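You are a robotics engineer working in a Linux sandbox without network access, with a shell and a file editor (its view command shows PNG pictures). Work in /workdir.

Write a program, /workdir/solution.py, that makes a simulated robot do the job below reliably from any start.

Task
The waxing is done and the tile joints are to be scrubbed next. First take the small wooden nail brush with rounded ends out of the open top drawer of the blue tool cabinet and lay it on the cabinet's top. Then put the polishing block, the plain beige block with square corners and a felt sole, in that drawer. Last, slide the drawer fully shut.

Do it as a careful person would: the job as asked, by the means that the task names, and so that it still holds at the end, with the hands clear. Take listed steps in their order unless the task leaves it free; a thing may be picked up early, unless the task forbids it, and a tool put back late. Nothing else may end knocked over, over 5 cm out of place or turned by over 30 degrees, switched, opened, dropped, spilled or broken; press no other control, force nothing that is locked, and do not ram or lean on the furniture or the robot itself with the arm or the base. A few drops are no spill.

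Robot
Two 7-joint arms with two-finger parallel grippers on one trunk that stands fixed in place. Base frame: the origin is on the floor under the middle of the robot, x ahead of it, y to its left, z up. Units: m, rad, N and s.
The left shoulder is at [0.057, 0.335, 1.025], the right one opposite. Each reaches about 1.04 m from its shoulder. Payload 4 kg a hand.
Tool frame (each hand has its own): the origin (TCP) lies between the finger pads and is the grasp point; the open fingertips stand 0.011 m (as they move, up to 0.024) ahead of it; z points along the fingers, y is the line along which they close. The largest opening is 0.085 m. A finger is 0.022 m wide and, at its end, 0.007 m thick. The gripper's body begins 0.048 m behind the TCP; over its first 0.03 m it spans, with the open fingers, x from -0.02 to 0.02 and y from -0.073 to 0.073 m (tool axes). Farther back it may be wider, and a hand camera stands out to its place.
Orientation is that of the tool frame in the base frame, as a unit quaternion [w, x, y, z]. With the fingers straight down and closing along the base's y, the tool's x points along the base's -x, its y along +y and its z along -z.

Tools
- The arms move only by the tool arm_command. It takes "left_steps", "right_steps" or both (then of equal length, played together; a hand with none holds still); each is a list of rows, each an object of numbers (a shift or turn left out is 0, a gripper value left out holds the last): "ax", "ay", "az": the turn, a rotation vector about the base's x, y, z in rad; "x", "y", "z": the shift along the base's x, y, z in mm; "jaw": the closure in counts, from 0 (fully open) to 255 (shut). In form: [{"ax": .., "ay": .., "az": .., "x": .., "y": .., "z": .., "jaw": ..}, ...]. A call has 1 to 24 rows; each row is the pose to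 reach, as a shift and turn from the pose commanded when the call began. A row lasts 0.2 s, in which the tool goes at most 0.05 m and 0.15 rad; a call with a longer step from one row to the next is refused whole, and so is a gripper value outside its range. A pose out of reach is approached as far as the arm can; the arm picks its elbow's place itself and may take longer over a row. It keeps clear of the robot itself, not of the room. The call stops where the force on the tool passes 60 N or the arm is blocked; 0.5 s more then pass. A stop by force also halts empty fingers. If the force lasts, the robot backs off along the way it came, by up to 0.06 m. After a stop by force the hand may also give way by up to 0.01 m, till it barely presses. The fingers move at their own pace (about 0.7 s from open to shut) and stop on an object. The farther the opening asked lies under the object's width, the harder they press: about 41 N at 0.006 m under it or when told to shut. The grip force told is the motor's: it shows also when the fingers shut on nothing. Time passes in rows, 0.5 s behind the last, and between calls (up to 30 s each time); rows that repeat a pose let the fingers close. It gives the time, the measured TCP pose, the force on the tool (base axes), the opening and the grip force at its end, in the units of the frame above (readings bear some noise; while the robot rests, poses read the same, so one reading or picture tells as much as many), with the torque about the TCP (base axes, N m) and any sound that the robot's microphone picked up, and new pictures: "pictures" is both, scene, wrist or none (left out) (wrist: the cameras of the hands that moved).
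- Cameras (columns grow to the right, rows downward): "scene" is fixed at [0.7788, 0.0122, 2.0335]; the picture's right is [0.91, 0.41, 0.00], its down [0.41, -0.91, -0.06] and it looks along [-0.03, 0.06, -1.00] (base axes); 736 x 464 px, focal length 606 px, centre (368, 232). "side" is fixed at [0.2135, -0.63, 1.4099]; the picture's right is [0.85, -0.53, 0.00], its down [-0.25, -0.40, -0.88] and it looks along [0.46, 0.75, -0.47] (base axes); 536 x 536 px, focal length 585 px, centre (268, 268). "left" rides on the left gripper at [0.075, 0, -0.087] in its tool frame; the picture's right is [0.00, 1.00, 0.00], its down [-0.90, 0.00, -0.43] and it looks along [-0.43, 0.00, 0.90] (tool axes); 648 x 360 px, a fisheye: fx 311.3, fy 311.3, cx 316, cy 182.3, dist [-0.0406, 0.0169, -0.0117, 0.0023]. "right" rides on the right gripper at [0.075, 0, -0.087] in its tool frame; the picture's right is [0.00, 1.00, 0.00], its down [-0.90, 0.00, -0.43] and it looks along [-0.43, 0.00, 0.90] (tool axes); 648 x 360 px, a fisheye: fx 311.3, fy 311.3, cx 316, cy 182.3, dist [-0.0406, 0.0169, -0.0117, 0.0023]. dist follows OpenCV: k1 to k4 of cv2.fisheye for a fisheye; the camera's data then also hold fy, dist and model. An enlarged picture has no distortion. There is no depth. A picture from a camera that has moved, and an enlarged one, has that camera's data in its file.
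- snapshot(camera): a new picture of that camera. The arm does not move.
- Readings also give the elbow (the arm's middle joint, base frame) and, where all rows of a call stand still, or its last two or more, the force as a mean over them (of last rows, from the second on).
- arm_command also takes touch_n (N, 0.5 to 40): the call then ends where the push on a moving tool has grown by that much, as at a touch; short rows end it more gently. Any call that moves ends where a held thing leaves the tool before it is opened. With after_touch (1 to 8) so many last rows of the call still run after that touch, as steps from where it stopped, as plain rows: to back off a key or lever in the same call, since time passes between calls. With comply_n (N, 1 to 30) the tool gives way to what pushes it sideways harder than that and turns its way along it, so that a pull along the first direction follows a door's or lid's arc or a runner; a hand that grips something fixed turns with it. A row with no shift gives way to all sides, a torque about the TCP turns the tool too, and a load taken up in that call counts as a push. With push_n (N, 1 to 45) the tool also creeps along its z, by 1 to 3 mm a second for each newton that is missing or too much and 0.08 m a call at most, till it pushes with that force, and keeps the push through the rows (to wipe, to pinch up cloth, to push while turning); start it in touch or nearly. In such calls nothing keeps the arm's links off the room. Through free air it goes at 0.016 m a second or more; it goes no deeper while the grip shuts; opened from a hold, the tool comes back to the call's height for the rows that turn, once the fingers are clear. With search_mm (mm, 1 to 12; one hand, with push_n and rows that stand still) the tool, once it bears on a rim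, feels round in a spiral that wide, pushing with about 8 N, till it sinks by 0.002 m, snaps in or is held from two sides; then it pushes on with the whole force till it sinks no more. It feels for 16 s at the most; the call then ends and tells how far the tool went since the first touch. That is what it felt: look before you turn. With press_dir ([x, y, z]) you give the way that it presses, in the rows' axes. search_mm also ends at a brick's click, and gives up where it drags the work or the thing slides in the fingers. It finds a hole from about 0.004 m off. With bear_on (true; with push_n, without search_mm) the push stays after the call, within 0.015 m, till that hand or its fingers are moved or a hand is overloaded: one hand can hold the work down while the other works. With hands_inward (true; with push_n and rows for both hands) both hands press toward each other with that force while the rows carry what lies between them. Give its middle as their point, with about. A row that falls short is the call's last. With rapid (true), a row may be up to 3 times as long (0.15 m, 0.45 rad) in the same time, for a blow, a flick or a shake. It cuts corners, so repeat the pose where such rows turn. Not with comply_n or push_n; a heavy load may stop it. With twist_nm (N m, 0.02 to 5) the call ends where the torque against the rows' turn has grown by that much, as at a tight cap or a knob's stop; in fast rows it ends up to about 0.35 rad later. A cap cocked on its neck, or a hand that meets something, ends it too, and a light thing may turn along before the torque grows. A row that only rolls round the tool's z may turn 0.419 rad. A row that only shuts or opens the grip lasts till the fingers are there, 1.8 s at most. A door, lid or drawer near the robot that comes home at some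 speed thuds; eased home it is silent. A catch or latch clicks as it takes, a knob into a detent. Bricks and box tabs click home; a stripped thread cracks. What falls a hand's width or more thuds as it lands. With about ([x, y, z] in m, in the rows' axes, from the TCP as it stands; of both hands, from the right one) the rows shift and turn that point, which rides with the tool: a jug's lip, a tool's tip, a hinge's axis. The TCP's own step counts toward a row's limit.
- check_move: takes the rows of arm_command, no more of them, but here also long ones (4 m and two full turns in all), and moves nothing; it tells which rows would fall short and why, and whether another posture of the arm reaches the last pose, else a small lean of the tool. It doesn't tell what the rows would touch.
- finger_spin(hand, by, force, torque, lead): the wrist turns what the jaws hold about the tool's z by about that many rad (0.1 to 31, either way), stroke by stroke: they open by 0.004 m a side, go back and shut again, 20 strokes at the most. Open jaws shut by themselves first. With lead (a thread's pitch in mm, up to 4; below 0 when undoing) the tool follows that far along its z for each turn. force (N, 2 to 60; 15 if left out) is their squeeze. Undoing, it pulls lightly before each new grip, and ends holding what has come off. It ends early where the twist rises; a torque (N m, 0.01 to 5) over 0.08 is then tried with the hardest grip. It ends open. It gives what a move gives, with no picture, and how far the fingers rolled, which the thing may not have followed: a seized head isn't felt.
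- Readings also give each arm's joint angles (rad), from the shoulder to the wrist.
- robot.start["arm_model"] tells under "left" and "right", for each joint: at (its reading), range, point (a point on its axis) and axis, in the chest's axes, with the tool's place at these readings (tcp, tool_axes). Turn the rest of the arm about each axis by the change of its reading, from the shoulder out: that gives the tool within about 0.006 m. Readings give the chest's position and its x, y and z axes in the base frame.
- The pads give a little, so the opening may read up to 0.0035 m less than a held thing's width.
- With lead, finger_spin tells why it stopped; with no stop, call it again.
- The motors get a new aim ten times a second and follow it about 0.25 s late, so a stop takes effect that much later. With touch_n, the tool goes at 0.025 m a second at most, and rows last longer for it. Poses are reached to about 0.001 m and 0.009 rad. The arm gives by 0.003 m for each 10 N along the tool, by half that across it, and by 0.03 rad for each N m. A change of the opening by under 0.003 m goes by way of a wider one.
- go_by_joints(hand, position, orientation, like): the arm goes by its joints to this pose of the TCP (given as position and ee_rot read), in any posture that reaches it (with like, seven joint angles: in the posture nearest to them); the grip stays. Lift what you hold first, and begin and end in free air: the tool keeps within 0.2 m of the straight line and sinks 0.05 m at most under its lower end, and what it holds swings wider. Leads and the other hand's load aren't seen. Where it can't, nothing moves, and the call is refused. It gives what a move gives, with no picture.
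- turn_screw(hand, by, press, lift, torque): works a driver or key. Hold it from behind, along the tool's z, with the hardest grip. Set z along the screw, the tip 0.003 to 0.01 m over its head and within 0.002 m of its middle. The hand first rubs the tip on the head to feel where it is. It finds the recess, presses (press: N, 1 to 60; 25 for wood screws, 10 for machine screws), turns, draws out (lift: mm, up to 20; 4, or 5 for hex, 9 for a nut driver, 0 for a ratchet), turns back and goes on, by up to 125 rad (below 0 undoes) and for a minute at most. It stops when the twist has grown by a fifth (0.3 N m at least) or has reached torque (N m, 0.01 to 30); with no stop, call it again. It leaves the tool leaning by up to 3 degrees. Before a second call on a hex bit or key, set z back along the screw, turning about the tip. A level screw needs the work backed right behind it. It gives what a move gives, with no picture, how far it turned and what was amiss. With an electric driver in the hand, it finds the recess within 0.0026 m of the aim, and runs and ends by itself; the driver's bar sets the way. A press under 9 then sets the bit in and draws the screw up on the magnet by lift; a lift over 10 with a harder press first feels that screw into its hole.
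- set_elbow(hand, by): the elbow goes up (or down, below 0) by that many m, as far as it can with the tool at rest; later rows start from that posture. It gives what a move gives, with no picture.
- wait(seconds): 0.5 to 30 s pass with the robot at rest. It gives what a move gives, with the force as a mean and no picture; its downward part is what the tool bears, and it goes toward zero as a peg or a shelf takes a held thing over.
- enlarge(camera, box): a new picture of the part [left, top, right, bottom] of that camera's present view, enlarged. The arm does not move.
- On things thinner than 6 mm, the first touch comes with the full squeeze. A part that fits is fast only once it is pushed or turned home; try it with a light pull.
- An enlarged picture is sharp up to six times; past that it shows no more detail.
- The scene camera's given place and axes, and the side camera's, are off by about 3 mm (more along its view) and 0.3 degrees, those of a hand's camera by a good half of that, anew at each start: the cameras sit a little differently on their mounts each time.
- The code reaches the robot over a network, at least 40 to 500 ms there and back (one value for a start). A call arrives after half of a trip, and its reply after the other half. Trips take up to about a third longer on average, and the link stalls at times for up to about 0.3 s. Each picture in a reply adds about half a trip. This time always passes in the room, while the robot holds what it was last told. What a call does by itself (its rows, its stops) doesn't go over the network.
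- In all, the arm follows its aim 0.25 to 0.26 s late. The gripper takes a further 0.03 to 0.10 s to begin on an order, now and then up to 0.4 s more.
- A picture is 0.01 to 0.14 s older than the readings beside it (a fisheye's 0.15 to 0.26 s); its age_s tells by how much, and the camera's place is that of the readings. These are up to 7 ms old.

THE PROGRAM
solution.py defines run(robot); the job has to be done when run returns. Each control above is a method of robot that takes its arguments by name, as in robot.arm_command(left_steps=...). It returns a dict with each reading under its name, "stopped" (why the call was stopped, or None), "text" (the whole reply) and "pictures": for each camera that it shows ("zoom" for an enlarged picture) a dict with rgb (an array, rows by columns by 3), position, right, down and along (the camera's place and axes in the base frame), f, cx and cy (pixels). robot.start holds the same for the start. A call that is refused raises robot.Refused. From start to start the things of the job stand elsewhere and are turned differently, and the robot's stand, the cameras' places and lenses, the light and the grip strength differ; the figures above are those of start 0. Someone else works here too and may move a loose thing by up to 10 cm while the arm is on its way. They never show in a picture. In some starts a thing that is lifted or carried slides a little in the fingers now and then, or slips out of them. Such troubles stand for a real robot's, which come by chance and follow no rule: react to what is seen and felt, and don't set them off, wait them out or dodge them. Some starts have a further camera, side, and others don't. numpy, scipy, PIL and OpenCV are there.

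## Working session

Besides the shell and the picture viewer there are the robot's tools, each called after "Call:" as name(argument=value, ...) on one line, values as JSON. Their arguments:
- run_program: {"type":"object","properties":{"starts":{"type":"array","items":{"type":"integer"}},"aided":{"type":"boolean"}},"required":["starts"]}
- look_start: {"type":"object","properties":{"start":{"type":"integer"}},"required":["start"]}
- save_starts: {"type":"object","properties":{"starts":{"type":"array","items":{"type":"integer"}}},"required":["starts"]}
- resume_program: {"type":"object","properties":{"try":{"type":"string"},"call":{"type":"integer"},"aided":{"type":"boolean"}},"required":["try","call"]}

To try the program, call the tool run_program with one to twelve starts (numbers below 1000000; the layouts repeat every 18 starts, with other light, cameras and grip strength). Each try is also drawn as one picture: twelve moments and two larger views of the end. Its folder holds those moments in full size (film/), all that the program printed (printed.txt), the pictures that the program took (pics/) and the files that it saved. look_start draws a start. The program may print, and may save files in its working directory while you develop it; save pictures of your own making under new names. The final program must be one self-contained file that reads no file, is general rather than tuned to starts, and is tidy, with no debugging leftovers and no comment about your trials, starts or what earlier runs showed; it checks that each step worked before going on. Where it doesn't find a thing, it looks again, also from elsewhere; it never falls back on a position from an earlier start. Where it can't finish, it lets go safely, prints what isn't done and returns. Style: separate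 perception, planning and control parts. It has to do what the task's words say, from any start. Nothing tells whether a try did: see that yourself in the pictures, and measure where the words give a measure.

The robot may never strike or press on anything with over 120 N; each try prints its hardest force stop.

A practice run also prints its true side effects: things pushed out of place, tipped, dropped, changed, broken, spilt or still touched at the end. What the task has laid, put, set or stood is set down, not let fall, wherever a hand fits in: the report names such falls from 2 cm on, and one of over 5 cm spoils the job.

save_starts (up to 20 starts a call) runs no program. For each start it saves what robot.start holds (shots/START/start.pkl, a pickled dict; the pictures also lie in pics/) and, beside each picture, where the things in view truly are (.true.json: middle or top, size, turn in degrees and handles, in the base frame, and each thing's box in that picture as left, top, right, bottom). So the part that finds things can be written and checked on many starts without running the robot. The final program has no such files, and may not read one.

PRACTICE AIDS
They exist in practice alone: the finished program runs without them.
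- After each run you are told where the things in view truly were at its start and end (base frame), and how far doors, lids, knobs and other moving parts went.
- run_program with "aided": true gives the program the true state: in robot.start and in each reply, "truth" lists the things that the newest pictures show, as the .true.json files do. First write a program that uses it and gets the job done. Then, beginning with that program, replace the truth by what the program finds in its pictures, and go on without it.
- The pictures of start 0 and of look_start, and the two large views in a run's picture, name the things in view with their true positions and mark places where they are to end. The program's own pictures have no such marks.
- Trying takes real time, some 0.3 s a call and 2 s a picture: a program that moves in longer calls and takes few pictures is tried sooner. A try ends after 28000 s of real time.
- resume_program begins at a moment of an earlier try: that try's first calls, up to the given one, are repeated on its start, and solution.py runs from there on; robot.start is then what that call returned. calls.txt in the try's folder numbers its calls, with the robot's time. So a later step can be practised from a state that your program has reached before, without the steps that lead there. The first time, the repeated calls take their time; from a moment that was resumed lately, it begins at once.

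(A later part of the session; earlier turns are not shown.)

```bash
cd /workdir; cat dev/parts/1_shapes.py dev/parts/2_body.py
```

```text
"""Take the nail brush out of the tool cabinet's top drawer and lay it on the cabinet,
put the polishing block into that drawer, and slide the drawer shut.

The parts, in order: shapes, the robot's body, perception, planning, control, the job.
Units are m, rad and N; places are in the base frame unless they are called u and v.
"""
import itertools
from dataclasses import dataclass, field, replace

import cv2
import numpy as np
from scipy.spatial.transform import Rotation

# ======================================================================================
# Shapes
# ======================================================================================

# The cabinet in its own frame: the origin is in the middle of its top, u points the way
# the drawer shuts, v to the left. The drawer's u values hold when it is shut.
MAT_Z, RIM_Z = 0.960, 0.972
MAT_U, MAT_V = 0.221, 0.331
BODY_U, BODY_V = 0.230, 0.340
LINTEL_Z = 0.935
FLOOR_Z, WALL_Z, PANEL_Z = 0.852, 0.917, 0.933
INSIDE_U, INSIDE_V = -0.211, 0.300
PANEL_U, PANEL_V = (-0.230, -0.214), 0.316
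PULL_U, PULL_V, PULL_Z = -0.264, 0.290, (0.910, 0.931)
FULLY_OUT = 0.375


def unit(angle):
    """The level unit vector, or vectors, at an angle about z."""
    return np.stack([np.cos(angle), np.sin(angle), np.zeros_like(angle)], -1)


def wrap(angle, period=2 * np.pi):
    return (angle + period / 2) % period - period / 2


def turned(points, angle):
    """Points (..., 3) turned about z."""
    c, s = np.cos(angle), np.sin(angle)
    x, y, z = np.moveaxis(np.asarray(points, float), -1, 0)
    return np.stack(np.broadcast_arrays(c * x - s * y, s * x + c * y, z), -1)


def lattice(*ranges):
    """All combinations of the given values, one in a row."""
    return np.stack(np.meshgrid(*ranges, indexing="ij"), -1).reshape(-1, len(ranges))


def outline_distance(x, y, half, radius):
    """Signed distance from a rectangle with rounded corners."""
    dx, dy = np.abs(x) - half[0] + radius, np.abs(y) - half[1] + radius
    return np.hypot(np.maximum(dx, 0), np.maximum(dy, 0)) + np.minimum(np.maximum(dx, dy), 0) - radius


@dataclass(frozen=True)
class Box:
    """An upright box with rounded upright edges; margin is extra room to be left round it."""
    name: str
    x: float
    y: float
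    yaw: float
    half: tuple
    z: tuple
    radius: float = 0.0
    margin: float = 0.0

    def local(self, points):
        c, s = np.cos(self.yaw).item(), np.sin(self.yaw).item()
        dx, dy = points[..., 0] - float(self.x), points[..., 1] - float(self.y)
        return c * dx + s * dy, c * dy - s * dx, points[..., 2]

    def level_distance(self, points):
        return outline_distance(*self.local(points)[:2], self.half, self.radius)

    def distance(self, points):
        side = self.level_distance(points)
        up = np.maximum(self.z[0] - points[..., 2], points[..., 2] - self.z[1])
        return np.hypot(np.maximum(side, 0), np.maximum(up, 0)) + np.minimum(np.maximum(side, up), 0)

    def hides(self, points, eye):
        """Whether the box stands between each point and the eye."""
        enter, leave = 0.0, 1.0
        spans = ((-self.half[0], self.half[0]), (-self.half[1], self.half[1]), self.z)
        for a, b, (low, high) in zip(self.local(points), self.local(eye), spans):
            step = np.where(np.abs(b - a) < 1e-9, 1e-9, b - a)
            first, second = (low - a) / step, (high - a) / step
            enter = np.maximum(enter, np.minimum(first, second))
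            leave = np.minimum(leave, np.maximum(first, second))
        return enter < leave


@dataclass(frozen=True)
class Cabinet:
    """Where the cabinet stands and how far its top drawer is out."""
    x: float
    y: float
    yaw: float
    out: float

    def to_base(self, uvz):
        return turned(uvz, self.yaw) + [self.x, self.y, 0]

    def to_local(self, points):
        return turned(np.asarray(points, float) - [self.x, self.y, 0], -self.yaw)

    def box(self, name, u, v, z, margin=0.0):
        x, y, _ = self.to_base([np.mean(u), np.mean(v), 0])
        return Box(name, x, y, self.yaw, (float(np.ptp(u)) / 2, float(np.ptp(v)) / 2), z, 0.0, margin)

    def body(self):
        across, along, rim = (-BODY_V, BODY_V), (-BODY_U, BODY_U), (LINTEL_Z, RIM_Z)
        return [self.box("mat", (-MAT_U, MAT_U), (-MAT_V, MAT_V), (LINTEL_Z, MAT_Z)),
                self.box("rim", (-BODY_U, -MAT_U), across, rim),
                self.box("rim", (MAT_U, BODY_U), across, rim),
                self.box("rim", along, (-BODY_V, -MAT_V), (0.0, RIM_Z)),
                self.box("rim", along, (MAT_V, BODY_V), (0.0, RIM_Z))]

    def drawer(self):
        front, sides = INSIDE_U - self.out, (INSIDE_U - self.out, -BODY_U + 0.1)
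        return [self.box("floor", (front, MAT_U), (-PANEL_V, PANEL_V), (0.8, FLOOR_Z)),
                self.box("wall", sides, (-PANEL_V, -INSIDE_V), (0.8, WALL_Z)),
                self.box("wall", sides, (INSIDE_V, PANEL_V), (0.8, WALL_Z)),
                self.box("panel", (PANEL_U[0] - self.out, front), (-PANEL_V, PANEL_V), (0.8, PANEL_Z)),
                self.box("pull", (PULL_U - self.out, PANEL_U[0] - self.out), (-PULL_V, PULL_V), PULL_Z)]

    def neighbours(self):
        """The rack, the wall and the work table, which the cabinet stands between."""
        return [self.box("rack", (-0.235, 0.24), (-1.5, -0.435), (0.0, 2.0), 0.015),
                self.box("room wall", (0.25, 1.0), (-2.0, 2.0), (0.0, 3.0), 0.015),
                self.box("table", (-1.9, -0.53), (0.33, 1.1), (0.0, 0.93), 0.01),
                self.box("table things", (-1.9, -0.62), (0.48, 1.1), (0.0, 1.12), 0.01)]


@dataclass(frozen=True)
class Build:
    """A rounded wooden body on a sole of bristles or felt, and the colour cues that these two show."""
    name: str
    size: tuple
    sole_height: float
    sole_inset: float
    radius: float
    bevel: float
    cues: tuple

    def parts(self):
        """The corners of the body and of the sole when the thing stands upright."""
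        half, low, high = np.array(self.size[:2]) / 2, self.sole_height, self.size[2]
        body = []
        for z, inset in ((low, self.bevel), (low + self.bevel, 0), (high - self.bevel, 0), (high, self.bevel)):
            for angle in np.radians([0, 30, 60, 90]):
                x, y = half - self.radius + (self.radius - inset) * unit(angle)[:2]
                body += [(a * x, b * y, z) for a in (-1, 1) for b in (-1, 1)]
        return np.array(body), lattice((-1, 1), (-1, 1), (0, 1)) * [*(half - self.sole_inset), low]


def skin(corners):
    """Points spread over the box round some corners, and for each its share of the area as a normal vector."""
    middle, half = (corners.max(0) + corners.min(0)) / 2, np.ptp(corners, axis=0) / 2
    shares = np.linspace(-0.75, 0.75, 4)
    faces = [np.roll(lattice((-1, 1), shares, shares), axis, 1) for axis in range(3)]
    return middle + np.vstack(faces) * half, np.trunc(np.vstack(faces)) * half.prod() / half / 4


class Rest:
    """One way in which the brush or the block can lie: turned from upright, with its footprint's middle as origin."""

    def __init__(self, build, turn=Rotation.identity()):
        self.build, self.name, self.turn = build, build.name, turn
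        self.up = turn.apply([0, 0, 1])
        self.upright = self.up[2] > 0.9
        self.size = tuple((np.abs(turn.as_matrix().round()) @ build.size).tolist())
        self.radius = build.radius if abs(self.up[2]) > 0.9 else build.bevel
        parts = build.parts()
        corners = turn.apply(np.vstack(parts))
        origin = [*(corners.min(0) + corners.max(0))[:2] / 2, corners[:, 2].min()]
        self.body, self.sole = (turn.apply(part) - origin for part in parts)
        self.skins = [(turn.apply(points[outer]) - origin, turn.apply(areas[outer]))
                      for (points, areas), side in zip(map(skin, parts), (1, -1))
                      for outer in [side * areas[:, 2] >= 0]]

    @property
    def tips_needed(self):
        """How many quarter turns end over end bring it upright."""
        return 0 if self.upright else 1 if self.size[2] == self.build.size[0] else 2

    def rotated(self, axis, degrees):
        return Rest(self.build, Rotation.from_euler(axis, degrees, degrees=True) * self.turn)


def rests(build, *turns):
    return [Rest(build), *(Rest(build).rotated(*turn) for turn in turns)]


BRUSH, BLOCK = "nail brush", "polishing block"
RESTS = {BRUSH: rests(Build(BRUSH, (0.095, 0.036, 0.034), 0.015, 0.004, 0.012, 0.005, ("brown", "bristles")),
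                      ("x", 90), ("x", 77), ("x", 180)),
         BLOCK: rests(Build(BLOCK, (0.080, 0.050, 0.032), 0.008, 0.0, 0.003, 0.003, ("beige", "felt")),
                      ("x", 90), ("x", 180), ("y", 90))}


@dataclass(frozen=True)
class Thing:
    """The brush or the block where it lies; z is the height of what it lies on.

    quality tells from 0 to 1 how well it fits the pictures, extent how much of them it accounts for.
    """
    rest: Rest
    x: float
    y: float
    z: float
    yaw: float
    quality: float = 1.0
    extent: float = 0.0

    @property
    def name(self):
        return self.rest.name

    @property
    def foot(self):
        return np.array([self.x, self.y, self.z])

    def box(self):
        length, width, height = self.rest.size
        return Box(self.name, self.x, self.y, self.yaw, (length / 2, width / 2),
                   (self.z, self.z + height), self.rest.radius)


@dataclass(frozen=True)
class Clutter:
    """Something else that stands on the top.

    It shows by a cue over a footprint at some heights, and takes the room of its parts, each
    (offset along it, half size, heights, corner radius). One with hulls is then set on their
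    outline, from so many tries round a rough place that may be off by the blur.
    """
    name: str
    cue: str
    levels: tuple
    seen_half: tuple
    seen_radius: float
    parts: tuple
    margin: float = 0.0
    hulls: tuple = ()
    edge_cue: str = ""
    tries: int = 1
    blur: float = 0.0

    def boxes(self, place):
        x, y, yaw = place
        return [Box(self.name, x + offset * np.cos(yaw), y + offset * np.sin(yaw), yaw, half,
                    (MAT_Z + low, MAT_Z + high), radius, self.margin) for offset, half, (low, high), radius in self.parts]


def oval(half_x, half_y, z):
    return unit(np.linspace(0, 2 * np.pi, 24, endpoint=False)) * [half_x, half_y, 0] + [0, 0, z]


CLUTTER = {item.name: item for item in (
    Clutter("tin", "yellow", (0.027,), (0.052, 0.052), 0.052, ((0, (0.056, 0.056), (0, 0.030), 0.056),)),
    Clutter("hand brush", "red", (0.062,), (0.140, 0.016), 0.004,
            ((0.062, (0.081, 0.019), (0, 0.066), 0.004), (-0.068, (0.075, 0.013), (0.045, 0.079), 0.008)), 0.002,
            (lattice((-0.018, 0.140), (-0.017, 0.017), (0.043, 0.058)),
             np.vstack([lattice([-0.137], (-0.009, 0.009), (0.064, 0.074)), lattice([0], (-0.009, 0.009), (0.05, 0.064))])),
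            "red", 2, 0.008),
    Clutter("card", "white", (0.0,), (0.063, 0.038), 0.004, ((0, (0.064, 0.039), (0, 0.001), 0.004),)),
    Clutter("ink pad", "blue", (0.012,), (0.047, 0.029), 0.004, ((0, (0.056, 0.110), (0, 0.017), 0.004),)),
    Clutter("bottle", "bottle", (0.01, 0.04, 0.07, 0.10, 0.13), (0.033, 0.033), 0.033,
            ((0, (0.058, 0.034), (0, 0.2), 0.034), (0, (0.07, 0.03), (0.16, 0.275), 0.03)), 0.008,
            (np.vstack([oval(0.056, 0.031, 0.004), oval(0.056, 0.031, 0.11), oval(0.014, 0.014, 0.205)]),),
            "light", 8, 0.04),
    Clutter("stamp", "wood", (0.02, 0.03), (0.030, 0.015), 0.004, ((0, (0.034, 0.020), (0, 0.080), 0.004),), 0.002))}


@dataclass
class Scene:
    """What is known of the cabinet, and by name of the things and the clutter on it and in it."""
    cabinet: Cabinet
    clutter: dict = field(default_factory=dict)
    things: dict = field(default_factory=dict)

    def loose(self, without=None):
        return ([box for name, place in self.clutter.items() for box in CLUTTER[name].boxes(place)]
                + [thing.box() for thing in self.things.values() if thing.name != without])

    def boxes(self, without=None):
        return self.cabinet.body() + self.cabinet.drawer() + self.cabinet.neighbours() + self.loose(without)

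    def blinds(self, thing):
        """What may stand between a camera and a thing."""
        if thing.z < LINTEL_Z:
            return self.cabinet.body() + self.cabinet.drawer()[1:]
        return [box for box in self.loose(thing.name) if box.z[1] > MAT_Z + 0.02]

    def move_drawer(self, out):
        """Note that the drawer is now this far out, with what lies in it."""
        dx, dy, _ = (self.cabinet.out - out) * unit(self.cabinet.yaw)
        self.cabinet = replace(self.cabinet, out=out)
        for name, thing in self.things.items():
            if thing.z < LINTEL_Z:
                self.things[name] = replace(thing, x=thing.x + dx, y=thing.y + dy)


# ======================================================================================
# The robot's body
# ======================================================================================

HANDS = ("left", "right")
OPEN = 0.085
WRIST_TO_TCP = 0.3095
ARM_REACH = 0.727
CAMERA_AT = np.array([0.075, 0.0, -0.087])
TRUNK = [Box("stand", 0.0, 0.0, 0.0, (0.15, 0.43), (0.0, 0.90)),
         Box("mast", -0.02, 0.0, 0.0, (0.04, 0.04), (0.0, 2.0), 0.04, 0.01)]


def tool_axes(poses):
    """Rotation matrices of poses (x, y, z, yaw, tilt, roll).

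    Without tilt and roll the fingers point down and the hand camera is on the side that
    yaw points to. Tilt swings the fingers toward that side, roll leans them to its left.
    """
    poses = np.asarray(poses, float)
    angles = poses[..., [3, 5, 4]].reshape(-1, 3) * [1, 1, -1]
    axes = Rotation.from_euler("ZXY", angles).as_matrix() * [1, -1, -1]
    return axes.reshape(poses.shape[:-1] + (3, 3))


def pose_of(position, axes):
    yaw, roll, tilt = Rotation.from_matrix(axes * [1, -1, -1]).as_euler("ZXY")
    return np.array([*position, yaw, -tilt, roll])


def fingertip(opening):
    """How far the fingertips stand ahead of the TCP."""
    return np.sqrt(0.057 ** 2 - (np.asarray(opening) / 2 - 0.0052) ** 2) - 0.0322


def hand_balls(opening):
    """Balls (x, y, z, radius) in the tool frame that fill the fingers, the hand and its fittings."""
    half, tip = opening / 2, float(fingertip(opening))
    swing = 0.8 * (1 - opening / OPEN) - 0.12
    knuckle = np.array([0.0306 + 0.0317 * np.cos(swing), -0.0836 + 0.0317 * np.sin(swing)])
    outer, inner = np.array([half + 0.0257, tip - 0.051]), np.array([half + 0.009, tip - 0.043])
    balls = []
    for side, face in itertools.product((-1, 1), repeat=2):
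        balls += [(0.0075 * face, side * (half + 0.0035), tip - 0.0035, 0.0037),
                  (0.006 * face, side * (half + 0.005), tip - 0.013, 0.005),
                  (0.005 * face, side * (half + 0.0068), tip - 0.026, 0.0068),
                  (0.0125 * face, side * inner[0], inner[1], 0.0075)]
        for y, z in np.linspace(outer, knuckle, 4):
            balls.append((0.0105 * face, side * y, z, 0.009))
    for side in (-1, 1):
        balls += [(0, side * 0.018, -0.068, 0.021), (0, side * 0.035, -0.082, 0.018)]
        balls += [(-0.047, side * 0.009, z, 0.014) for z in (-0.089, -0.109)]
    balls += [(0, 0, z, 0.041) for z in (-0.112, -0.14, -0.17)]
    balls += [(0.08, 0, -0.09, 0.025), (0.05, 0, -0.11, 0.012)]
    balls += [(x, y, -0.152, 0.018) for x in (0.052, 0.078) for y in (-0.032, 0, 0.032)]
    return np.array(balls)


def placed(balls, position, axes):
    """The centres of balls that ride on the tool, for tool frames (..., 3) and (..., 3, 3)."""
    return position[..., None, :] + balls[..., :3] @ np.swapaxes(axes, -1, -2)


class Arm:
    """The kinematics of one arm, for many postures at once."""

    # Balls along the links: from joint, to joint, how many, radius.
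    LINKS = ((1, 3, 8, 0.056), (3, 5, 8, 0.050), (5, 6, 4, 0.045))

    def __init__(self, model, chest, chest_axes):
        to_base = np.array(chest_axes, float)
        self.at = np.array(model["at"])
        self.limits = np.array(model["range"])
        self.points = np.array(model["point"]) @ to_base + chest
        self.axes = np.array(model["axis"]) @ to_base
        self.axes /= np.linalg.norm(self.axes, axis=1, keepdims=True)
        self.tcp = np.array(model["tcp"]) @ to_base + chest
        self.tool = (np.array(model["tool_axes"]) @ to_base).T
        self.cross = np.cross(np.eye(3), self.axes[:, None, :])
        self.shoulder = self.points[1]
        self.radii = np.concatenate([[radius] * count for _, _, count, radius in self.LINKS])
        self.signs = np.sign(self.forward(np.zeros((1, 7)))[3][0, :, 2])

    def forward(self, joints):
        """TCP, tool axes, and each joint's point and axis, for postures (n, 7)."""
        turn, shift = np.tile(np.eye(3), (len(joints), 1, 1)), np.zeros((len(joints), 3))
        points, axes = [], []
        for k, angle in enumerate((joints - self.at).T):
            points.append(turn @ self.points[k] + shift)
            axes.append(turn @ self.axes[k])
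            sin, cos = np.sin(angle)[:, None, None], np.cos(angle)[:, None, None]
            turn = turn @ (np.eye(3) + sin * self.cross[k] + (1 - cos) * (self.cross[k] @ self.cross[k]))
            shift = points[-1] - turn @ self.points[k]
        return turn @ self.tcp + shift, turn @ self.tool, np.stack(points, 1), np.stack(axes, 1)

    def link_balls(self, points):
        """The centres of the balls along the links, from the joints' points."""
        parts = [np.linspace(points[..., a, :], points[..., b, :], count, axis=-2) for a, b, count, _ in self.LINKS]
        return np.concatenate(parts, -2)

    def balls(self, joints, opening):
        """Balls (x, y, z, radius) that fill the whole arm in one posture."""
        tcp, axes, points, _ = self.forward(np.array([joints], float))
        hand = hand_balls(opening)
        centres = np.vstack([self.link_balls(points)[0], placed(hand, tcp[0], axes[0])])
        return np.column_stack([centres, np.concatenate([self.radii, hand[:, 3]])])

    def hull(self, joints):
        """A few large balls that hold the whole arm in one posture."""
        tcp, axes, points, _ = self.forward(np.array([joints], float))
        hand = np.array([(0, 0, -0.035, 0.08), (0.02, 0, -0.125, 0.095)])
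        links = np.column_stack([self.link_balls(points)[0], self.radii])[1::2]
        return np.vstack([links, np.column_stack([placed(hand, tcp[0], axes[0]), hand[:, 3]])])

    def follow(self, joints, position, axes, steps):
        """Bring the tool to its aim by the least joint motion, as the arm does. Gives joints and miss."""
        for step in range(steps + 1):
            tcp, now, points, hinges = self.forward(joints)
            turn = Rotation.from_matrix(axes @ np.swapaxes(now, 1, 2)).as_rotvec()
            error = np.hstack([position - tcp, 0.3 * turn])
            if step == steps:
                return joints, np.linalg.norm(error, axis=1)
            jacobian = np.concatenate([np.cross(hinges, tcp[:, None] - points), 0.3 * hinges], 2)
            normal = np.swapaxes(jacobian, 1, 2) @ jacobian + 2e-5 * np.eye(6)
            change = (jacobian @ np.linalg.solve(normal, error[..., None]))[..., 0]
            joints = joints + change / np.maximum(1, np.abs(change).max(1, keepdims=True) / 0.5)

    def solve(self, position, axes, swivel):
        """Postures that reach tool frames with the elbow swung out of the upright by swivel."""
        upper, fore = np.linalg.norm(self.points[[3, 5]] - self.points[[1, 3]], axis=1)
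        span = position - WRIST_TO_TCP * axes[:, :, 2] - self.shoulder
        length = np.linalg.norm(span, axis=1, keepdims=True)
        ahead = span / length
        along = np.minimum((upper ** 2 - fore ** 2 + length ** 2) / (2 * length), upper - 1e-3)
        left = np.cross([0, 0, 1], ahead)
        left /= np.linalg.norm(left, axis=1, keepdims=True) + 1e-9
        outward = np.cos(swivel)[:, None] * np.cross(ahead, left) + np.sin(swivel)[:, None] * left
        elbow = along * ahead + np.sqrt(upper ** 2 - along ** 2) * outward
        joints = np.zeros((len(position), 7))
        frame = Rotation.identity(len(position))
        for k, link in enumerate((elbow, span - elbow, axes[:, :, 2])):
            x, y, z = frame.inv().apply(link).T
            heading, bend = np.arctan2(y, x), np.arctan2(np.hypot(x, y), z)
            if k != 1:
                back = (np.abs(heading) > 2.3) & (bend < 0.9)
                heading, bend = np.where(back, wrap(heading + np.pi), heading), np.where(back, -bend, bend)
            joints[:, 2 * k], joints[:, 2 * k + 1] = self.signs[2 * k] * heading, bend
            frame = frame * Rotation.from_euler("ZY", np.column_stack([heading, bend]))
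        x, y, _ = frame.inv().apply(-axes[:, :, 0]).T
        joints[:, 6] = self.signs[6] * np.arctan2(y, x)
        return self.follow(joints, position, axes, 4)

    def slack(self, joints):
        """How far postures are from the nearest joint limit or from the stretched arm."""
        room = np.minimum(joints - self.limits[:, 0], self.limits[:, 1] - joints)
        return np.minimum(room.min(-1), joints[..., 3] - 0.2)

    def bearing(self, points):
        """The direction, about z, in which points lie from the shoulder."""
        return np.arctan2(points[..., 1] - self.shoulder[1], points[..., 0] - self.shoulder[0])

    def stretch(self, poses):
        """The distance from the shoulder to where the wrist has to be."""
        wrist = poses[..., :3] - WRIST_TO_TCP * tool_axes(poses)[..., 2]
        return np.linalg.norm(wrist - self.shoulder, axis=-1)
```

```bash
cd /workdir; cat dev/parts/6_job.py
```

```text
# ======================================================================================
# The job
# ======================================================================================

LOOKOUTS = ((-0.36, 0.0, 1.22, 1.12), (-0.36, -0.16, 1.2, 0.9), (-0.36, 0.16, 1.2, 0.9),
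            (-0.40, 0.0, 1.14, 0.4), (-0.45, 0.0, 1.06, 0.95))


class Job:
    def __init__(self, robot):
        self.driver = Driver(robot)
        self.fixed = [name for name in ("scene", "side") if name in robot.start["pictures"]]
        self.scene = None
        self.corrections = {}
        self.parks = {}
        self.parked = set()
        self.holding = {}
        self.way_back = {}
        self.failed = []

    # ---- looking ----

    def view(self, camera):
        balls = [self.driver.balls()]
        for hand, hold in self.holding.items():
            position, rotation = self.driver.frame(hand)
            balls.append(np.column_stack([placed(hold.balls(), position, rotation.as_matrix()),
                                          hold.balls()[:, 3] + 0.012]))
        view = View(self.driver.picture(camera), np.vstack(balls))
        if camera in self.corrections:
            view.shift(*self.corrections[camera])
        if self.scene:
            view.balance(self.scene.cabinet)
        return view

    def look(self, cameras):
        """Bring the scene up to date from new pictures. Gives the names of the things that were seen."""
        return self.update([self.view(camera) for camera in cameras])

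    def update(self, views):
        scene, held = self.scene, [hold.name for hold in self.holding.values()]
        seen = find_things([name for name in RESTS if name not in held], scene, views)
        scene.things.update(seen)
        scene.clutter = find_clutter(scene.cabinet, views, scene.clutter, scene.things.values())
        return seen

    def find_cabinet(self):
        """Find the cabinet from where the arms are, or else with the hands drawn back."""
        for _ in range(4):
            fixed, moving = ([self.view(camera) for camera in cameras] for cameras in (self.fixed, HANDS))
            cabinet = (locate_cabinet(fixed[:1], moving) or locate_cabinet(fixed[1:], moving)
                       or locate_cabinet(moving, fixed))
            if cabinet:
                self.scene = Scene(cabinet)
                for view in fixed:
                    view.balance(cabinet)
                self.update(fixed[:1])
                self.camera = fixed[0].eye
                return
            for hand, arm in self.driver.arms.items():
                pose = self.driver.pose(hand)
                pose[:3] += 0.15 * (arm.shoulder - pose[:3]) * [1, 1, 0] + [0, 0, 0.03]
                self.driver.move(hand, [pose], touch_n=10)
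        raise Trouble("the cabinet with its open drawer is not to be seen")

    def survey(self):
        """Measure the cabinet with a hand camera, which is the more exact, and set the fixed cameras by it."""
        fixed = {camera: self.view(camera) for camera in self.fixed}
        for lookout in LOOKOUTS[:3]:
            hand = self.go_to_lookout(lookout)
            if hand is None:
                continue
            view = self.view(hand)
            cabinet, _, matched, visible = fit_cabinet(self.scene.cabinet, [view], 0.001)
            if matched > 0.6 and visible > 0.45:
                break
        else:
            raise Trouble("the cabinet could not be measured")
        for camera, each in fixed.items():
            believed, height, matched, visible = fit_cabinet(cabinet, [each])
            if matched > 0.5 and visible > 0.3:
                self.corrections[camera] = (believed, height, cabinet)
                each.shift(believed, height, cabinet)
        views = [view, fixed["scene"]]
        self.scene = Scene(replace(cabinet, out=measure_drawer(cabinet, views, 0.1)[0]))
        self.update(views)

    def go_to_lookout(self, lookout):
        motion = self.best_motion(lambda planner: planner.lookout(*lookout))
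        return motion.hand if self.engage(motion) else None

    def find(self, name):
        """Look for a thing: from where the hands are, then with them out of the way, then from elsewhere."""
        if name in self.look(["scene", *(hand for hand in HANDS if hand not in self.parked)]):
            return self.scene.things[name]
        self.park_all()
        if name in self.look(self.corrections):
            return self.scene.things[name]
        self.scene.things.pop(name, None)
        for _ in range(2):
            for lookout in LOOKOUTS:
                hand = self.go_to_lookout(lookout)
                if hand and name in self.look([hand]):
                    return self.scene.things[name]
            if not self.pull_drawer(0.1):
                break
        raise Trouble(f"the {name} is not to be found")

    # ---- getting about ----

    def planner(self, hand, scene=None):
        """A planner for one hand that takes the other to be parked, once it has a place for that."""
        joints = {each: self.parks[each] if each != hand and each in self.parks else self.driver.joints(each)
                  for each in HANDS}
        return Planner(hand, self.driver.arms, joints, scene or self.scene)

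    def best_motion(self, plan):
        return min((plan(self.planner(hand)) for hand in HANDS),
                   key=lambda motion: motion.cost + 0.2 * (motion.hand in self.parked))

    def travel(self, hand, posture):
        """Take an arm through free air to a posture. Tells whether it got there."""
        self.withdraw(hand)
        self.parked.discard(hand)
        for _ in range(3):
            joints = {each: self.driver.joints(each) for each in HANDS}
            way = Planner(hand, self.driver.arms, joints, self.scene).transit(posture)
            if way is None:
                return False
            if self.driver.travel(hand, way):
                return True
        return False

    def withdraw(self, hand):
        """Take the hand out from among the things, by the way that was noted for it."""
        corners = self.way_back.pop(hand, None)
        if corners is not None:
            self.driver.move(hand, corners)

    def park(self, hand):
        if hand in self.parked:
            return True
        self.withdraw(hand)
        for posture in [self.parks[hand]] if hand in self.parks else self.planner(hand).parking(self.camera):
            if self.travel(hand, posture):
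                self.parks[hand] = self.driver.joints(hand)
                self.parked.add(hand)
                return True
        return False

    def park_all(self):
        if not all([self.park(hand) for hand in HANDS]) and not all(self.park(hand) for hand in HANDS):
            raise Trouble("an arm has no clear way")

    def engage(self, motion, opening=OPEN):
        """Park the other arm and bring this one to the start of a motion. Tells whether that worked."""
        if not np.isfinite(motion.cost) or not all(self.park(hand) for hand in HANDS if hand != motion.hand):
            return False
        if not self.travel(motion.hand, motion.posture):
            if not (self.park(motion.hand) and self.travel(motion.hand, motion.posture)):
                return False
        if abs(self.driver.opening(motion.hand) - opening) > 0.003:
            self.driver.jaws(motion.hand, opening)
        return True

    # ---- moving a thing ----

    def plan(self, scene, thing, z):
        """The best pick of a thing, and the room on the top that the block's pick will need afterwards."""
        keep_free, block = (), scene.things.get(BLOCK)
        if thing.name == BRUSH and block:
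            later = plan_pick([self.planner(hand, scene) for hand in HANDS], block, FLOOR_Z, (), self.failed)
            keep_free = swept_low(later) if later else ()
        return plan_pick([self.planner(hand, scene) for hand in HANDS], thing, z, keep_free, self.failed), keep_free

    def transfer(self, name, z):
        """Move a thing to the top or into the drawer, trying again till it has been set down and seen there."""
        for _ in range(10):
            thing = self.find(name)
            pick, keep_free = self.plan(self.scene, thing, z)
            if self.make_room(thing, z, pick):
                continue
            if pick is None:
                raise Trouble(f"there is no safe way to take the {name}")
            pick = self.approach(pick)
            if pick and self.grasp(pick) and self.carry(pick, z, keep_free) and self.lies_at(name, z):
                return
        raise Trouble(f"the {name} could not be moved")

    def make_room(self, thing, z, pick):
        """Draw the drawer farther out if a thing in it is then much easier to take. Tells whether that was done."""
        cost = pick.cost if pick else np.inf
        if thing.z > LINTEL_Z or cost < 3.5:
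            return False
        cabinet, by = self.scene.cabinet, 0.07
        x, y, _ = thing.foot - by * unit(cabinet.yaw)
        moved = replace(thing, x=x, y=y)
        scene = Scene(replace(cabinet, out=cabinet.out + by), self.scene.clutter,
                      {**self.scene.things, thing.name: moved})
        other, _ = self.plan(scene, moved, z)
        return bool(other) and other.cost < cost - 1 and self.pull_drawer(by)

    def approach(self, pick):
        """Bring the open hand just over the thing, looking on the way. Gives the corrected pick, or None."""
        hand, name = pick.approach.hand, pick.thing.name
        if not self.engage(pick.approach, pick.hold.opening):
            self.failed.append(pick)
            return None
        for stage in (1, 2):
            views = [self.view("scene"), self.view(hand)]
            if name not in self.update(views):
                return None
            close = fit_thing(self.scene.things[name], views[1:], self.scene.blinds(pick.thing), (0.005, 0.003, 0.002))
            pick = self.planner(hand).adjusted(pick, close if close.quality > SURE else self.scene.things[name])
            if pick is None:
                return None
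            standoff, via, near, _ = pick.approach.path
            self.way_back[hand] = [via, standoff]
            if not self.driver.move(hand, [via, near][stage - 1:]):
                self.failed.append(pick)
                return None
        return pick

    def grasp(self, pick):
        """Go down round the thing and close on it. Tells whether the fingers hold something of its width."""
        hand, hold = pick.approach.hand, pick.hold
        near, grasp = pick.approach.path[2:]
        self.way_back[hand] = [near, *self.way_back[hand]]
        self.driver.feel(hand, grasp, 5.0, fine=0.008)
        if np.linalg.norm(self.driver.pose(hand)[:3] - grasp[:3]) < 0.005:
            if -0.006 < self.driver.jaws(hand, 0.0) - hold.width < 0.008:
                self.holding[hand] = hold
                del self.scene.things[hold.name]
                return True
            self.driver.jaws(hand, hold.opening)
        self.failed.append(pick)
        self.withdraw(hand)
        return False

    def keeps_hold(self, hand):
        """Whether the thing is still in the fingers; if it is gone, the hand backs away."""
        hold = self.holding[hand]
        if self.driver.opening(hand) > 0.6 * hold.width:
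            return True
        del self.holding[hand]
        self.way_back[hand] = self.planner(hand).way_out(self.driver.pose(hand), 0.0)
        self.withdraw(hand)
        self.driver.jaws(hand, OPEN)
        return False

    def carry(self, pick, z, keep_free):
        """Lift the held thing, carry it to a free place and set it down. Tells whether it got there."""
        hand, hold, driver = pick.approach.hand, pick.hold, self.driver
        driver.move(hand, pick.carry[:1], 0.012)
        path = pick.carry
        for blocked in range(3):
            if not self.keeps_hold(hand):
                return False
            self.look(["scene", hand])
            planner = self.planner(hand)
            if path is None or not planner.still_clear(hold, path):
                path = planner.carry(hold, driver.pose(hand), z, keep_free).path
            if path is None:
                break
            arrived = driver.move(hand, path[:-1], 0.02)
            if not self.keeps_hold(hand):
                return False
            if arrived and self.set_down(hand, path, z, 0.013 if blocked == 0 else 0.03):
                return True
            keep_free, path = [*keep_free, (*hold.thing(path[-1], z).foot, 0.04)], None
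        raise Trouble(f"there is no way to set the {hold.name} down")

    def set_down(self, hand, path, z, most):
        """Lower the held thing till it touches and let go, unless it stands higher than that much."""
        hold, driver, (above, place) = self.holding[hand], self.driver, path[-2:]
        driver.feel(hand, place - 0.012 * UP, 2.5)
        if driver.pose(hand)[2] > place[2] + 0.004:
            driver.feel(hand, place, 9.0)
        if driver.opening(hand) < 0.6 * hold.width or driver.pose(hand)[2] > place[2] + most:
            driver.move(hand, [above], 0.012)
            return False
        driver.jaws(hand, hold.opening)
        del self.holding[hand]
        self.scene.things[hold.name] = hold.thing(place, z)
        driver.move(hand, [above], 0.012)
        self.way_back[hand] = [path[-3], *self.planner(hand).way_out(path[-3], hold.opening)]
        self.withdraw(hand)
        return True

    def lies_at(self, name, z):
        return self.find(name).z == z

    # ---- the drawer ----

    def pull_drawer(self, by):
        """Draw the drawer farther out, if there is room for that. Tells whether it moved."""
        cabinet = self.scene.cabinet
        wider = replace(cabinet, out=min(cabinet.out + by, FULLY_OUT - 0.02))
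        if wider.out < cabinet.out + 0.02 or not clear_of_trunk(wider):
            return False
        if not any(np.isfinite(self.planner(hand, replace(self.scene, cabinet=wider)).push().cost) for hand in HANDS):
            return False
        motion = self.best_motion(lambda planner: planner.pull(wider.out))
        if not self.engage(motion, 0.0):
            return False
        hand, (over, behind, drawn) = motion.hand, motion.path
        if not self.driver.feel(hand, behind, 5.0, fine=0.004):
            self.driver.feel(hand, drawn, 20.0, fine=0.004)
        free = self.driver.pose(hand)
        free[:3] += 0.012 * unit(cabinet.yaw)
        self.driver.move(hand, [free, free + (over - behind)])
        self.driver.jaws(hand, OPEN)
        out, _ = measure_drawer(cabinet, [self.view("scene"), self.view(hand)], 0.1)
        self.scene.move_drawer(out)
        return out > cabinet.out + 0.01

    def shut_drawer(self):
        """Push the drawer home gently, till both the fingers' place and the pictures show it shut."""
        for force in (12.0, 20.0, 30.0):
            cabinet = self.scene.cabinet
            motion = self.best_motion(Planner.push)
            if not self.engage(motion, 0.0):
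                raise Trouble("the drawer's pull is out of reach")
            hand, (over, before, shut) = motion.hand, motion.path
            inward = np.append(unit(cabinet.yaw), np.zeros(3))
            if not self.driver.feel(hand, before, 5.0, fine=0.004):
                self.driver.feel(hand, shut + 0.008 * inward, force, fine=0.04)
            reached = self.driver.pose(hand)
            left = (shut - reached) @ inward
            back = reached - min(0.05, (reached - before) @ inward) * inward
            self.driver.move(hand, [back, back + over - before])
            out, plain = measure_drawer(cabinet, [self.view("scene"), self.view(hand)])
            if left < 0.007 and (out < 0.008 or plain < 0.2):
                self.scene.move_drawer(0.0)
                return
            self.scene.move_drawer(out if plain > 0.2 else left)
        raise Trouble("the drawer does not shut")

    # ---- the whole ----

    def steps(self):
        """The task's steps in their order, each with what is left undone if it fails."""
        return (("the nail brush is not on the cabinet's top", self.lay_brush),
                ("the polishing block is not in the drawer", lambda: self.transfer(BLOCK, FLOOR_Z)),
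                ("the drawer is not shut", self.shut_drawer))

    def lay_brush(self):
        self.find_cabinet()
        self.park_all()
        self.survey()
        self.transfer(BRUSH, MAT_Z)

    def let_go(self):
        """Set down whatever is held right where it is, and take the hands away."""
        for hand, hold in list(self.holding.items()):
            high = self.driver.pose(hand)
            self.driver.feel(hand, high - (high[2] - FLOOR_Z) * UP, 3.0)
            self.driver.jaws(hand, hold.opening)
            self.way_back[hand] = [high]
            del self.holding[hand]
        if self.scene:
            for hand in HANDS:
                self.park(hand)


def run(robot):
    job = Job(robot)
    steps = job.steps()
    for done, (_, step) in enumerate(steps):
        try:
            step()
        except (Trouble, robot.Refused) as trouble:
            print(f"Not finished, as {trouble}: " + "; ".join(undone for undone, _ in steps[done:]) + ".")
            break
    try:
        job.let_go()
    except robot.Refused as trouble:
        print(f"The hands could not be taken away: {trouble}")
```

```bash
cd /workdir; sed -n 1,330p dev/parts/4_planning.py
```

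```text
# ======================================================================================
# Planning
# ======================================================================================

SUPPORTS = ("mat", "floor")
SWIVELS = np.array([0.0, -0.35, 0.35, -0.7, 0.7, -1.05, 1.05])
TIP_GAP = 0.0045
LIFT = 0.036
SHOVE = 0.018
UP = np.array([0, 0, 1, 0, 0, 0])


def clearance(centres, radii, boxes, enough=0.08):
    """The least gap between each set of balls (n, m, 3) and the boxes.

    Heights are known better than places, so a gap to the mat or the drawer's floor counts fourfold.
    """
    room = np.full(len(centres), enough)
    middle = centres.mean(1)
    spread = (np.linalg.norm(centres - middle[:, None], axis=2) + radii).max(1)
    for box in boxes:
        close = box.distance(middle) - spread - box.margin < enough
        if close.any():
            gap = (box.distance(centres[close]) - radii).min(1) - box.margin
            room[close] = np.minimum(room[close], gap * (4 if box.name in SUPPORTS else 1))
    return room


def tool_clearance(balls, poses, boxes):
    """The least gap between the boxes and balls that ride on the tool, for poses (..., 6)."""
    flat = np.reshape(poses, (-1, 6))
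    return clearance(placed(balls, flat[:, :3], tool_axes(flat)), balls[:, 3], boxes).reshape(np.shape(poses)[:-1])


def crowding(room, least, ample):
    """A cost that grows from 0 with ample room to 1 with the least, and is endless below that."""
    return np.where(room < least, np.inf, ramp(room, ample, least) ** 2)


def clear_of_trunk(cabinet):
    """Whether the drawer's front keeps its distance from the robot's stand."""
    front = cabinet.to_base(lattice([PULL_U - cabinet.out], np.linspace(-PANEL_V, PANEL_V, 30), [0.89]))
    return clearance(front[None], np.zeros(len(front)), TRUNK)[0] > 0.015


def along_path(corners, step=0.015, turn=0.08):
    """Poses along the straight legs between the corners, a step or a turn apart at most."""
    poses = [np.asarray(corners[0], float)]
    for start, end in zip(corners[:-1], corners[1:]):
        change = np.asarray(end) - start
        count = int(np.ceil(max(np.linalg.norm(change[:3]) / step, np.linalg.norm(change[3:]) / turn, 1e-6)))
        poses += list(np.linspace(start, end, count + 1)[1:])
    return np.array(poses)


@dataclass(frozen=True)
class Hold:
    """How a thing sits in the fingers.

    With the tool at this tilt it has this rest, and its middle is so far ahead of the TCP and below it.
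    """
    rest: Rest
    tilt: float
    ahead: float
    below: float
    opening: float

    @property
    def name(self):
        return self.rest.name

    @property
    def width(self):
        return self.rest.size[1]

    @property
    def lift(self):
        """The shift that takes the open fingers up from round the thing."""
        return max(LIFT, self.rest.size[2] / 2 - self.below + 0.031) * UP

    def balls(self):
        half = np.array(self.rest.size) / 2 - 0.004
        points = lattice(np.linspace(-1, 1, 5), (-1, 0, 1), (-1, 1)) * half + [self.ahead, 0, -self.below]
        return np.column_stack([points @ tool_axes([0, 0, 0, 0, self.tilt, 0]), np.full(len(points), 0.004)])

    def hand(self):
        """The balls of the hand, both open and closed on the thing."""
        return np.unique(np.vstack([hand_balls(self.opening), hand_balls(self.width)]), axis=0)

    def poses(self, feet, yaws):
        """The tool's poses with the thing standing at these places."""
        points = feet - self.ahead * unit(yaws) + [0, 0, self.rest.size[2] / 2 + self.below]
        return np.column_stack([points, yaws, np.full(len(yaws), self.tilt), np.zeros(len(yaws))])

    def thing(self, pose, z):
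        """The thing as it lies when the tool has set it down at this pose."""
        x, y, _ = pose[:3] + self.ahead * unit(pose[3])
        return Thing(self.rest, x, y, z, pose[3])


@dataclass(frozen=True)
class Motion:
    """A hand's way through the corners of a path, and the posture that it starts in."""
    hand: str
    posture: np.ndarray
    path: np.ndarray
    cost: float


@dataclass(frozen=True)
class Pick:
    """The way in to a thing, ending in the grasp, and the way on to where it is set down."""
    thing: Thing
    hold: Hold
    approach: Motion
    carry: np.ndarray
    cost: float


@dataclass(frozen=True)
class Grasps:
    """Many ways to take a thing and set it down in one rest.

    For each the tool's pose in the grasp and just over it, the hold's figures, and a cost.
    """
    rest: Rest
    poses: np.ndarray
    nears: np.ndarray
    figures: np.ndarray
    cost: np.ndarray


def lowest(opening, axes):
    """The height over the TCP of the hand's lowest point on each finger's side, for tool axes (n, 3, 3)."""
    balls = hand_balls(opening)
    heights = placed(balls, np.zeros(3), axes)[..., 2] - balls[:, 3]
    return np.stack([heights[:, side * balls[:, 1] >= 0].min(1) for side in (-1, 1)])


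def grasps_across(thing, boxes):
    """Ways to take a thing across its width, with the tool headed about along it.

    The jaws may be somewhat askew or rolled, as they turn the thing square when they close.
    """
    length, width, height = thing.rest.size
    skew, tilt, roll, shift, extra = lattice(
        np.radians([0, -10, 10, -20, 20, -30, 30]), np.radians(np.arange(-52.5, 61, 7.5)),
        np.radians([0, -9, 9, -18, 18]), np.array([0, 0.14, 0.26]) * length, (0, height / 3)).T
    axis, turns = unit(thing.yaw), np.column_stack([thing.yaw + skew, tilt, roll])
    axes = tool_axes(np.column_stack([np.zeros((len(tilt), 3)), turns]))
    tips, found = lowest(width, axes), []
    for opening in np.minimum(OPEN, width + np.array([0.016, 0.025, 0.035])):
        rise = TIP_GAP + extra - np.minimum(tips, lowest(opening, axes)).min(0)
        overlap = height - rise - tips.max(0)
        ahead, below = 0.008 * np.sin(tilt) + np.where(tilt < 0, -shift, shift), (rise - height / 2) / np.cos(roll)
        beside = (below * np.sin(roll))[:, None] * unit(turns[:, 0] + np.pi / 2)
        grasp = np.column_stack([thing.foot - ahead[:, None] * axis - beside + rise[:, None] * UP[:3], turns])
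        cost = (0.5 * (skew / 0.52) ** 2 + 1.2 * (roll / 0.31) ** 2 + 0.6 * (shift / 0.024) ** 2
                + 0.4 * ramp(np.abs(tilt), 0.4, 1.05) ** 2 + 0.1 * (tilt < 0) + crowding(overlap, 0.008, 0.026)
                + crowding(tool_clearance(hand_balls(opening), grasp, [thing.box()]), 0.004, 0.012))
        keep = np.flatnonzero(np.isfinite(cost))
        both = np.unique(np.vstack([hand_balls(opening), hand_balls(width)]), axis=0)
        room = tool_clearance(both, grasp[keep], boxes)
        keep, room = keep[room > 0.003], room[room > 0.003]
        for slant in (0, 1):
            lift = np.maximum(LIFT, height + 0.002 - extra[keep]) + 0.01 * np.abs(roll[keep])
            near = grasp[keep] + lift[:, None] * UP
            near[:, :3] -= slant * np.clip(LIFT * np.tan(tilt[keep]), -0.02, 0.02)[:, None] * axis
            least = np.minimum(room, tool_clearance(both, np.stack([near, (near + grasp[keep]) / 2]), boxes).min(0))
            found.append((grasp[keep], near, np.column_stack([tilt, ahead, below, np.full(len(tilt), opening)])[keep],
                          cost[keep] + 2 * crowding(least, 0.003, 0.016)))
    return Grasps(thing.rest, *(np.concatenate(part) for part in zip(*found)))


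def tipped(grasps, sign):
    """The same grasps for setting the thing down with the tool tilted a quarter turn up or down."""
    rest, (tilt, ahead, below, opening) = grasps.rest.rotated("y", -90 * sign), grasps.figures.T
    tilt, ahead, below = tilt + sign * np.pi / 2, sign * below, -sign * ahead
    axes = tool_axes(tilt[:, None] * [0, 0, 0, 0, 1, 0])
    gap = rest.size[2] / 2 + below + np.minimum(lowest(rest.size[1], axes), lowest(OPEN, axes)).min(0)
    cost = crowding(gap, 0.002, 0.005) + crowding(-np.abs(tilt), -1.06, -0.6) + 0.6 * (ahead / 0.024) ** 2
    return replace(grasps, rest=rest, figures=np.column_stack([tilt, ahead, below, opening]), cost=grasps.cost + cost)


def grasp_options(thing, boxes, righting):
    """The grasps from each end of a thing; for righting it, those that tip it toward upright."""
    faced = [replace(thing, rest=thing.rest.rotated("z", -end), yaw=thing.yaw + np.radians(end))
             for end in (0, 90, 180, 270)]
    options = [grasps_across(each, boxes) for each in faced if each.rest.size[1] < OPEN - 0.02]
    if righting:
        options = [tipped(each, sign) for each in options for sign in (-1, 1) if len(each.cost)]
        options = [each for each in options if each.rest.tips_needed < thing.rest.tips_needed]
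    return options


def shoves(thing, boxes):
    """Level pushes on a thing's edge that leave it clear of the boxes.

    For each the point that is pushed, the direction, and the thing after each further SHOVE.
    """
    length, width, height = thing.rest.size
    edges = [((share * length, side * width / 2, 0), -side * np.pi / 2)
             for side in (-1, 1) for share in (-0.36, 0, 0.36)]
    edges += [((length / 2, 0, 0), np.pi), ((-length / 2, 0, 0), 0.0)]
    body = lattice(np.linspace(-0.5, 0.5, 7), (-0.5, 0, 0.5), (0.3, 0.9)) * [length - 0.003, width - 0.003, height]
    boxes = [box for box in boxes if box.name not in SUPPORTS]

    def room(foot, yaw):
        return clearance((foot + turned(body, yaw))[None], np.zeros(len(body)), boxes)[0]

    least = min(0.004, room(thing.foot, thing.yaw) - 0.002)
    for (point, inward), slant in itertools.product(edges, (0, -0.55, 0.55)):
        heading, foot, yaw, results = thing.yaw + inward + slant, thing.foot, thing.yaw, []
        step = unit(heading) * SHOVE / 4
        for count in range(1, 13):
            lever = turned(point, yaw)
            spin = np.cross(lever, step)[2] / (lever @ lever + 0.07 * (length ** 2 + width ** 2))
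            foot, yaw = foot + step - np.cross([0, 0, spin], lever), yaw + spin
            if room(foot, yaw) < least or abs(wrap(heading - yaw - inward)) > 0.9:
                break
            if count % 4 == 0:
                results.append(replace(thing, x=foot[0], y=foot[1], yaw=yaw))
        if results:
            yield thing.foot + turned(point, thing.yaw), heading, results


class Planner:
    """Finds motions of one arm while the other stands still."""

    def __init__(self, hand, arms, joints, scene):
        self.hand, self.arm, self.joints, self.scene = hand, arms[hand], np.array(joints[hand]), scene
        other, = (name for name in HANDS if name != hand)
        self.robot = TRUNK + [Box("arm", x, y, 0.0, (r, r), (z - r, z + r), r, 0.01)
                              for x, y, z, r in arms[other].hull(joints[other])]
        self.random = np.random.default_rng(0)
        self.spots = {}

    # ---- postures ----

    def unwound(self, poses):
        """Poses with yaws counted from straight out of the shoulder, as the wrist can't turn through the back."""
        poses = np.array(poses, float)
        outward = self.arm.bearing(poses)
        poses[..., 3] = outward + wrap(poses[..., 3] - outward)
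        return poses

    def reach_cost(self, poses):
        return crowding(ARM_REACH - self.arm.stretch(poses), 0.0, 0.04)

    def posture_cost(self, joints, boxes):
        """For postures (n, 7), how near they are to the joints' limits and how near the links are to the boxes."""
        links = self.arm.link_balls(self.arm.forward(joints)[2])
        room = np.minimum(clearance(links, self.arm.radii, boxes),
                          clearance(links[:, 4:], self.arm.radii[4:], self.robot))
        return crowding(self.arm.slack(joints), 0.06, 0.3) + crowding(room, 0.015, 0.06)

    def postures(self, poses):
        """Postures (n, swivels, 7) for the poses; what is out of reach gives the posture of all zeros."""
        poses = np.repeat(np.reshape(poses, (-1, 6)), len(SWIVELS), 0)
        joints, miss = self.arm.solve(poses[:, :3], tool_axes(poses), np.resize(SWIVELS, len(poses)))
        return np.where(miss[:, None] < 0.001, joints, 0.0).reshape(-1, len(SWIVELS), 7)

    def follow_cost(self, starts, corners, boxes):
        """For each starting posture, the worst cost on the way through the corners."""
        poses = along_path(corners, 0.03, 0.15)
        joints, passed, miss = starts, [starts], np.zeros(len(starts))
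        for position, axes in zip(poses[:, :3], tool_axes(poses)):
            joints, error = self.arm.follow(joints, position, axes, 3)
            passed.append(joints)
            miss = np.maximum(miss, error)
        jump = np.abs(np.diff(passed, axis=0)).max((0, 2))
        cost = self.posture_cost(np.concatenate(passed), boxes).reshape(len(passed), -1).max(0)
        return cost + crowding(-jump, -0.6, -0.3) + np.where(miss < 0.001, 0, np.inf)

    def motion(self, corners, boxes):
        """The best posture to start in for a way through the corners."""
        starts = self.postures(corners[0])[0]
        cost = (self.follow_cost(starts, corners, boxes) + 0.15 * np.abs(SWIVELS)
                + 0.02 * np.abs(starts - self.joints).max(1))
        return Motion(self.hand, starts[cost.argmin()], np.array(corners), cost.min())

    # ---- through free air, by the joints ----

    def arm_clearance(self, joints):
        """The least gap between the whole arm and everything else, its own upper arm included."""
        tcp, axes, points, _ = self.arm.forward(joints)
        balls, links, radii = hand_balls(OPEN), self.arm.link_balls(points), self.arm.radii
        hand = placed(balls, tcp, axes)
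        boxes = [replace(box, name="") for box in self.scene.boxes()]
        own = np.linalg.norm(hand[:, :, None] - links[:, None, :8], axis=3) - balls[:, 3:] - radii[:8]
        return np.min([clearance(hand, balls[:, 3], boxes + self.robot), clearance(links, radii, boxes),
                       clearance(links[:, 4:], radii[4:], self.robot), own.min((1, 2))], 0)

    def transit(self, goal):
        """Postures to pass on a clear way to the goal, which is the last of them, or None."""
        ends = self.arm_clearance(np.array([self.joints, goal]))
        shares = np.linspace(0, 1, 13)[:, None]
        needed = np.minimum(0.03, np.minimum(ends[0] + 0.1 * shares, ends[1] + 0.1 * (2 - shares)) - 0.004)
        needed = np.concatenate([needed, np.minimum(0.03, ends[1] + 0.1 * (1 - shares) - 0.004)])[:, 0]
        for scatter, count in ((0.0, 1), (0.25, 60), (0.5, 120), (0.9, 200)):
            vias = (self.joints + goal) / 2 + scatter * self.random.normal(size=(count, 7))
            vias = vias[self.arm.slack(vias) > min(0.05, self.arm.slack((self.joints + goal) / 2) - 0.01)][:, None]
            ways = np.concatenate([self.joints + shares * (vias - self.joints), vias + shares * (goal - vias)], 1)
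            spare = (self.arm_clearance(ways.reshape(-1, 7)).reshape(-1, len(needed)) - needed).min(1)
            length = np.linalg.norm(np.diff(ways, axis=1), axis=2).sum(1)
            if (spare >= 0).any():
                via = vias[np.where(spare >= 0, length, np.inf).argmin(), 0]
                return [via, goal] if scatter else [goal]
        return None

    def parking(self, camera):
        """Folded postures, the best first, that keep the arm off the work and out of the camera's sight of it."""
        cabinet = self.scene.cabinet
        heading, upper, rise = lattice(np.arange(-2.4, 2.41, 0.2), (-0.4, -0.05), (0.0, 0.55)).T
        elbow, zero = np.pi / 2 - rise - upper, np.zeros(len(upper))
        joints = np.column_stack([self.arm.signs[0] * heading, upper, zero, elbow, zero,
                                  np.minimum(np.pi - upper - elbow, 1.85), zero])
        tcp, axes, points, _ = self.arm.forward(joints)
        marks = np.concatenate([points[:, 3:], tcp[:, None]], 1)
        work = cabinet.box("work", (PULL_U - cabinet.out - 0.1, BODY_U), (-BODY_V, BODY_V), (MAT_Z - 0.02, MAT_Z))
        shadows = marks + (marks - camera) * (marks[..., 2:] - MAT_Z) / (camera[2] - marks[..., 2:])
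        own_side = (marks[..., 1] * np.sign(self.arm.shoulder[1])).min(1)
        cost = (3 * crowding(self.arm_clearance(joints), 0.035, 0.08) + ramp(own_side, 0.33, 0.1)
                + ramp(work.level_distance(marks).min(1), 0.25, -0.1) ** 2 * 2
                + ramp(work.level_distance(shadows).min(1), 0.08, -0.1) + ramp(-marks[..., 0].min(1), 0.0, 0.3)
                + 0.1 * np.abs(joints - self.joints)[:, :6].max(1))
        return joints[[k for k in np.argsort(cost)[:8] if np.isfinite(cost[k])]]

    def best_stroke(self, paths, extra_costs, balls, boxes):
        """The best motion among paths of the tool that are given whole."""
```

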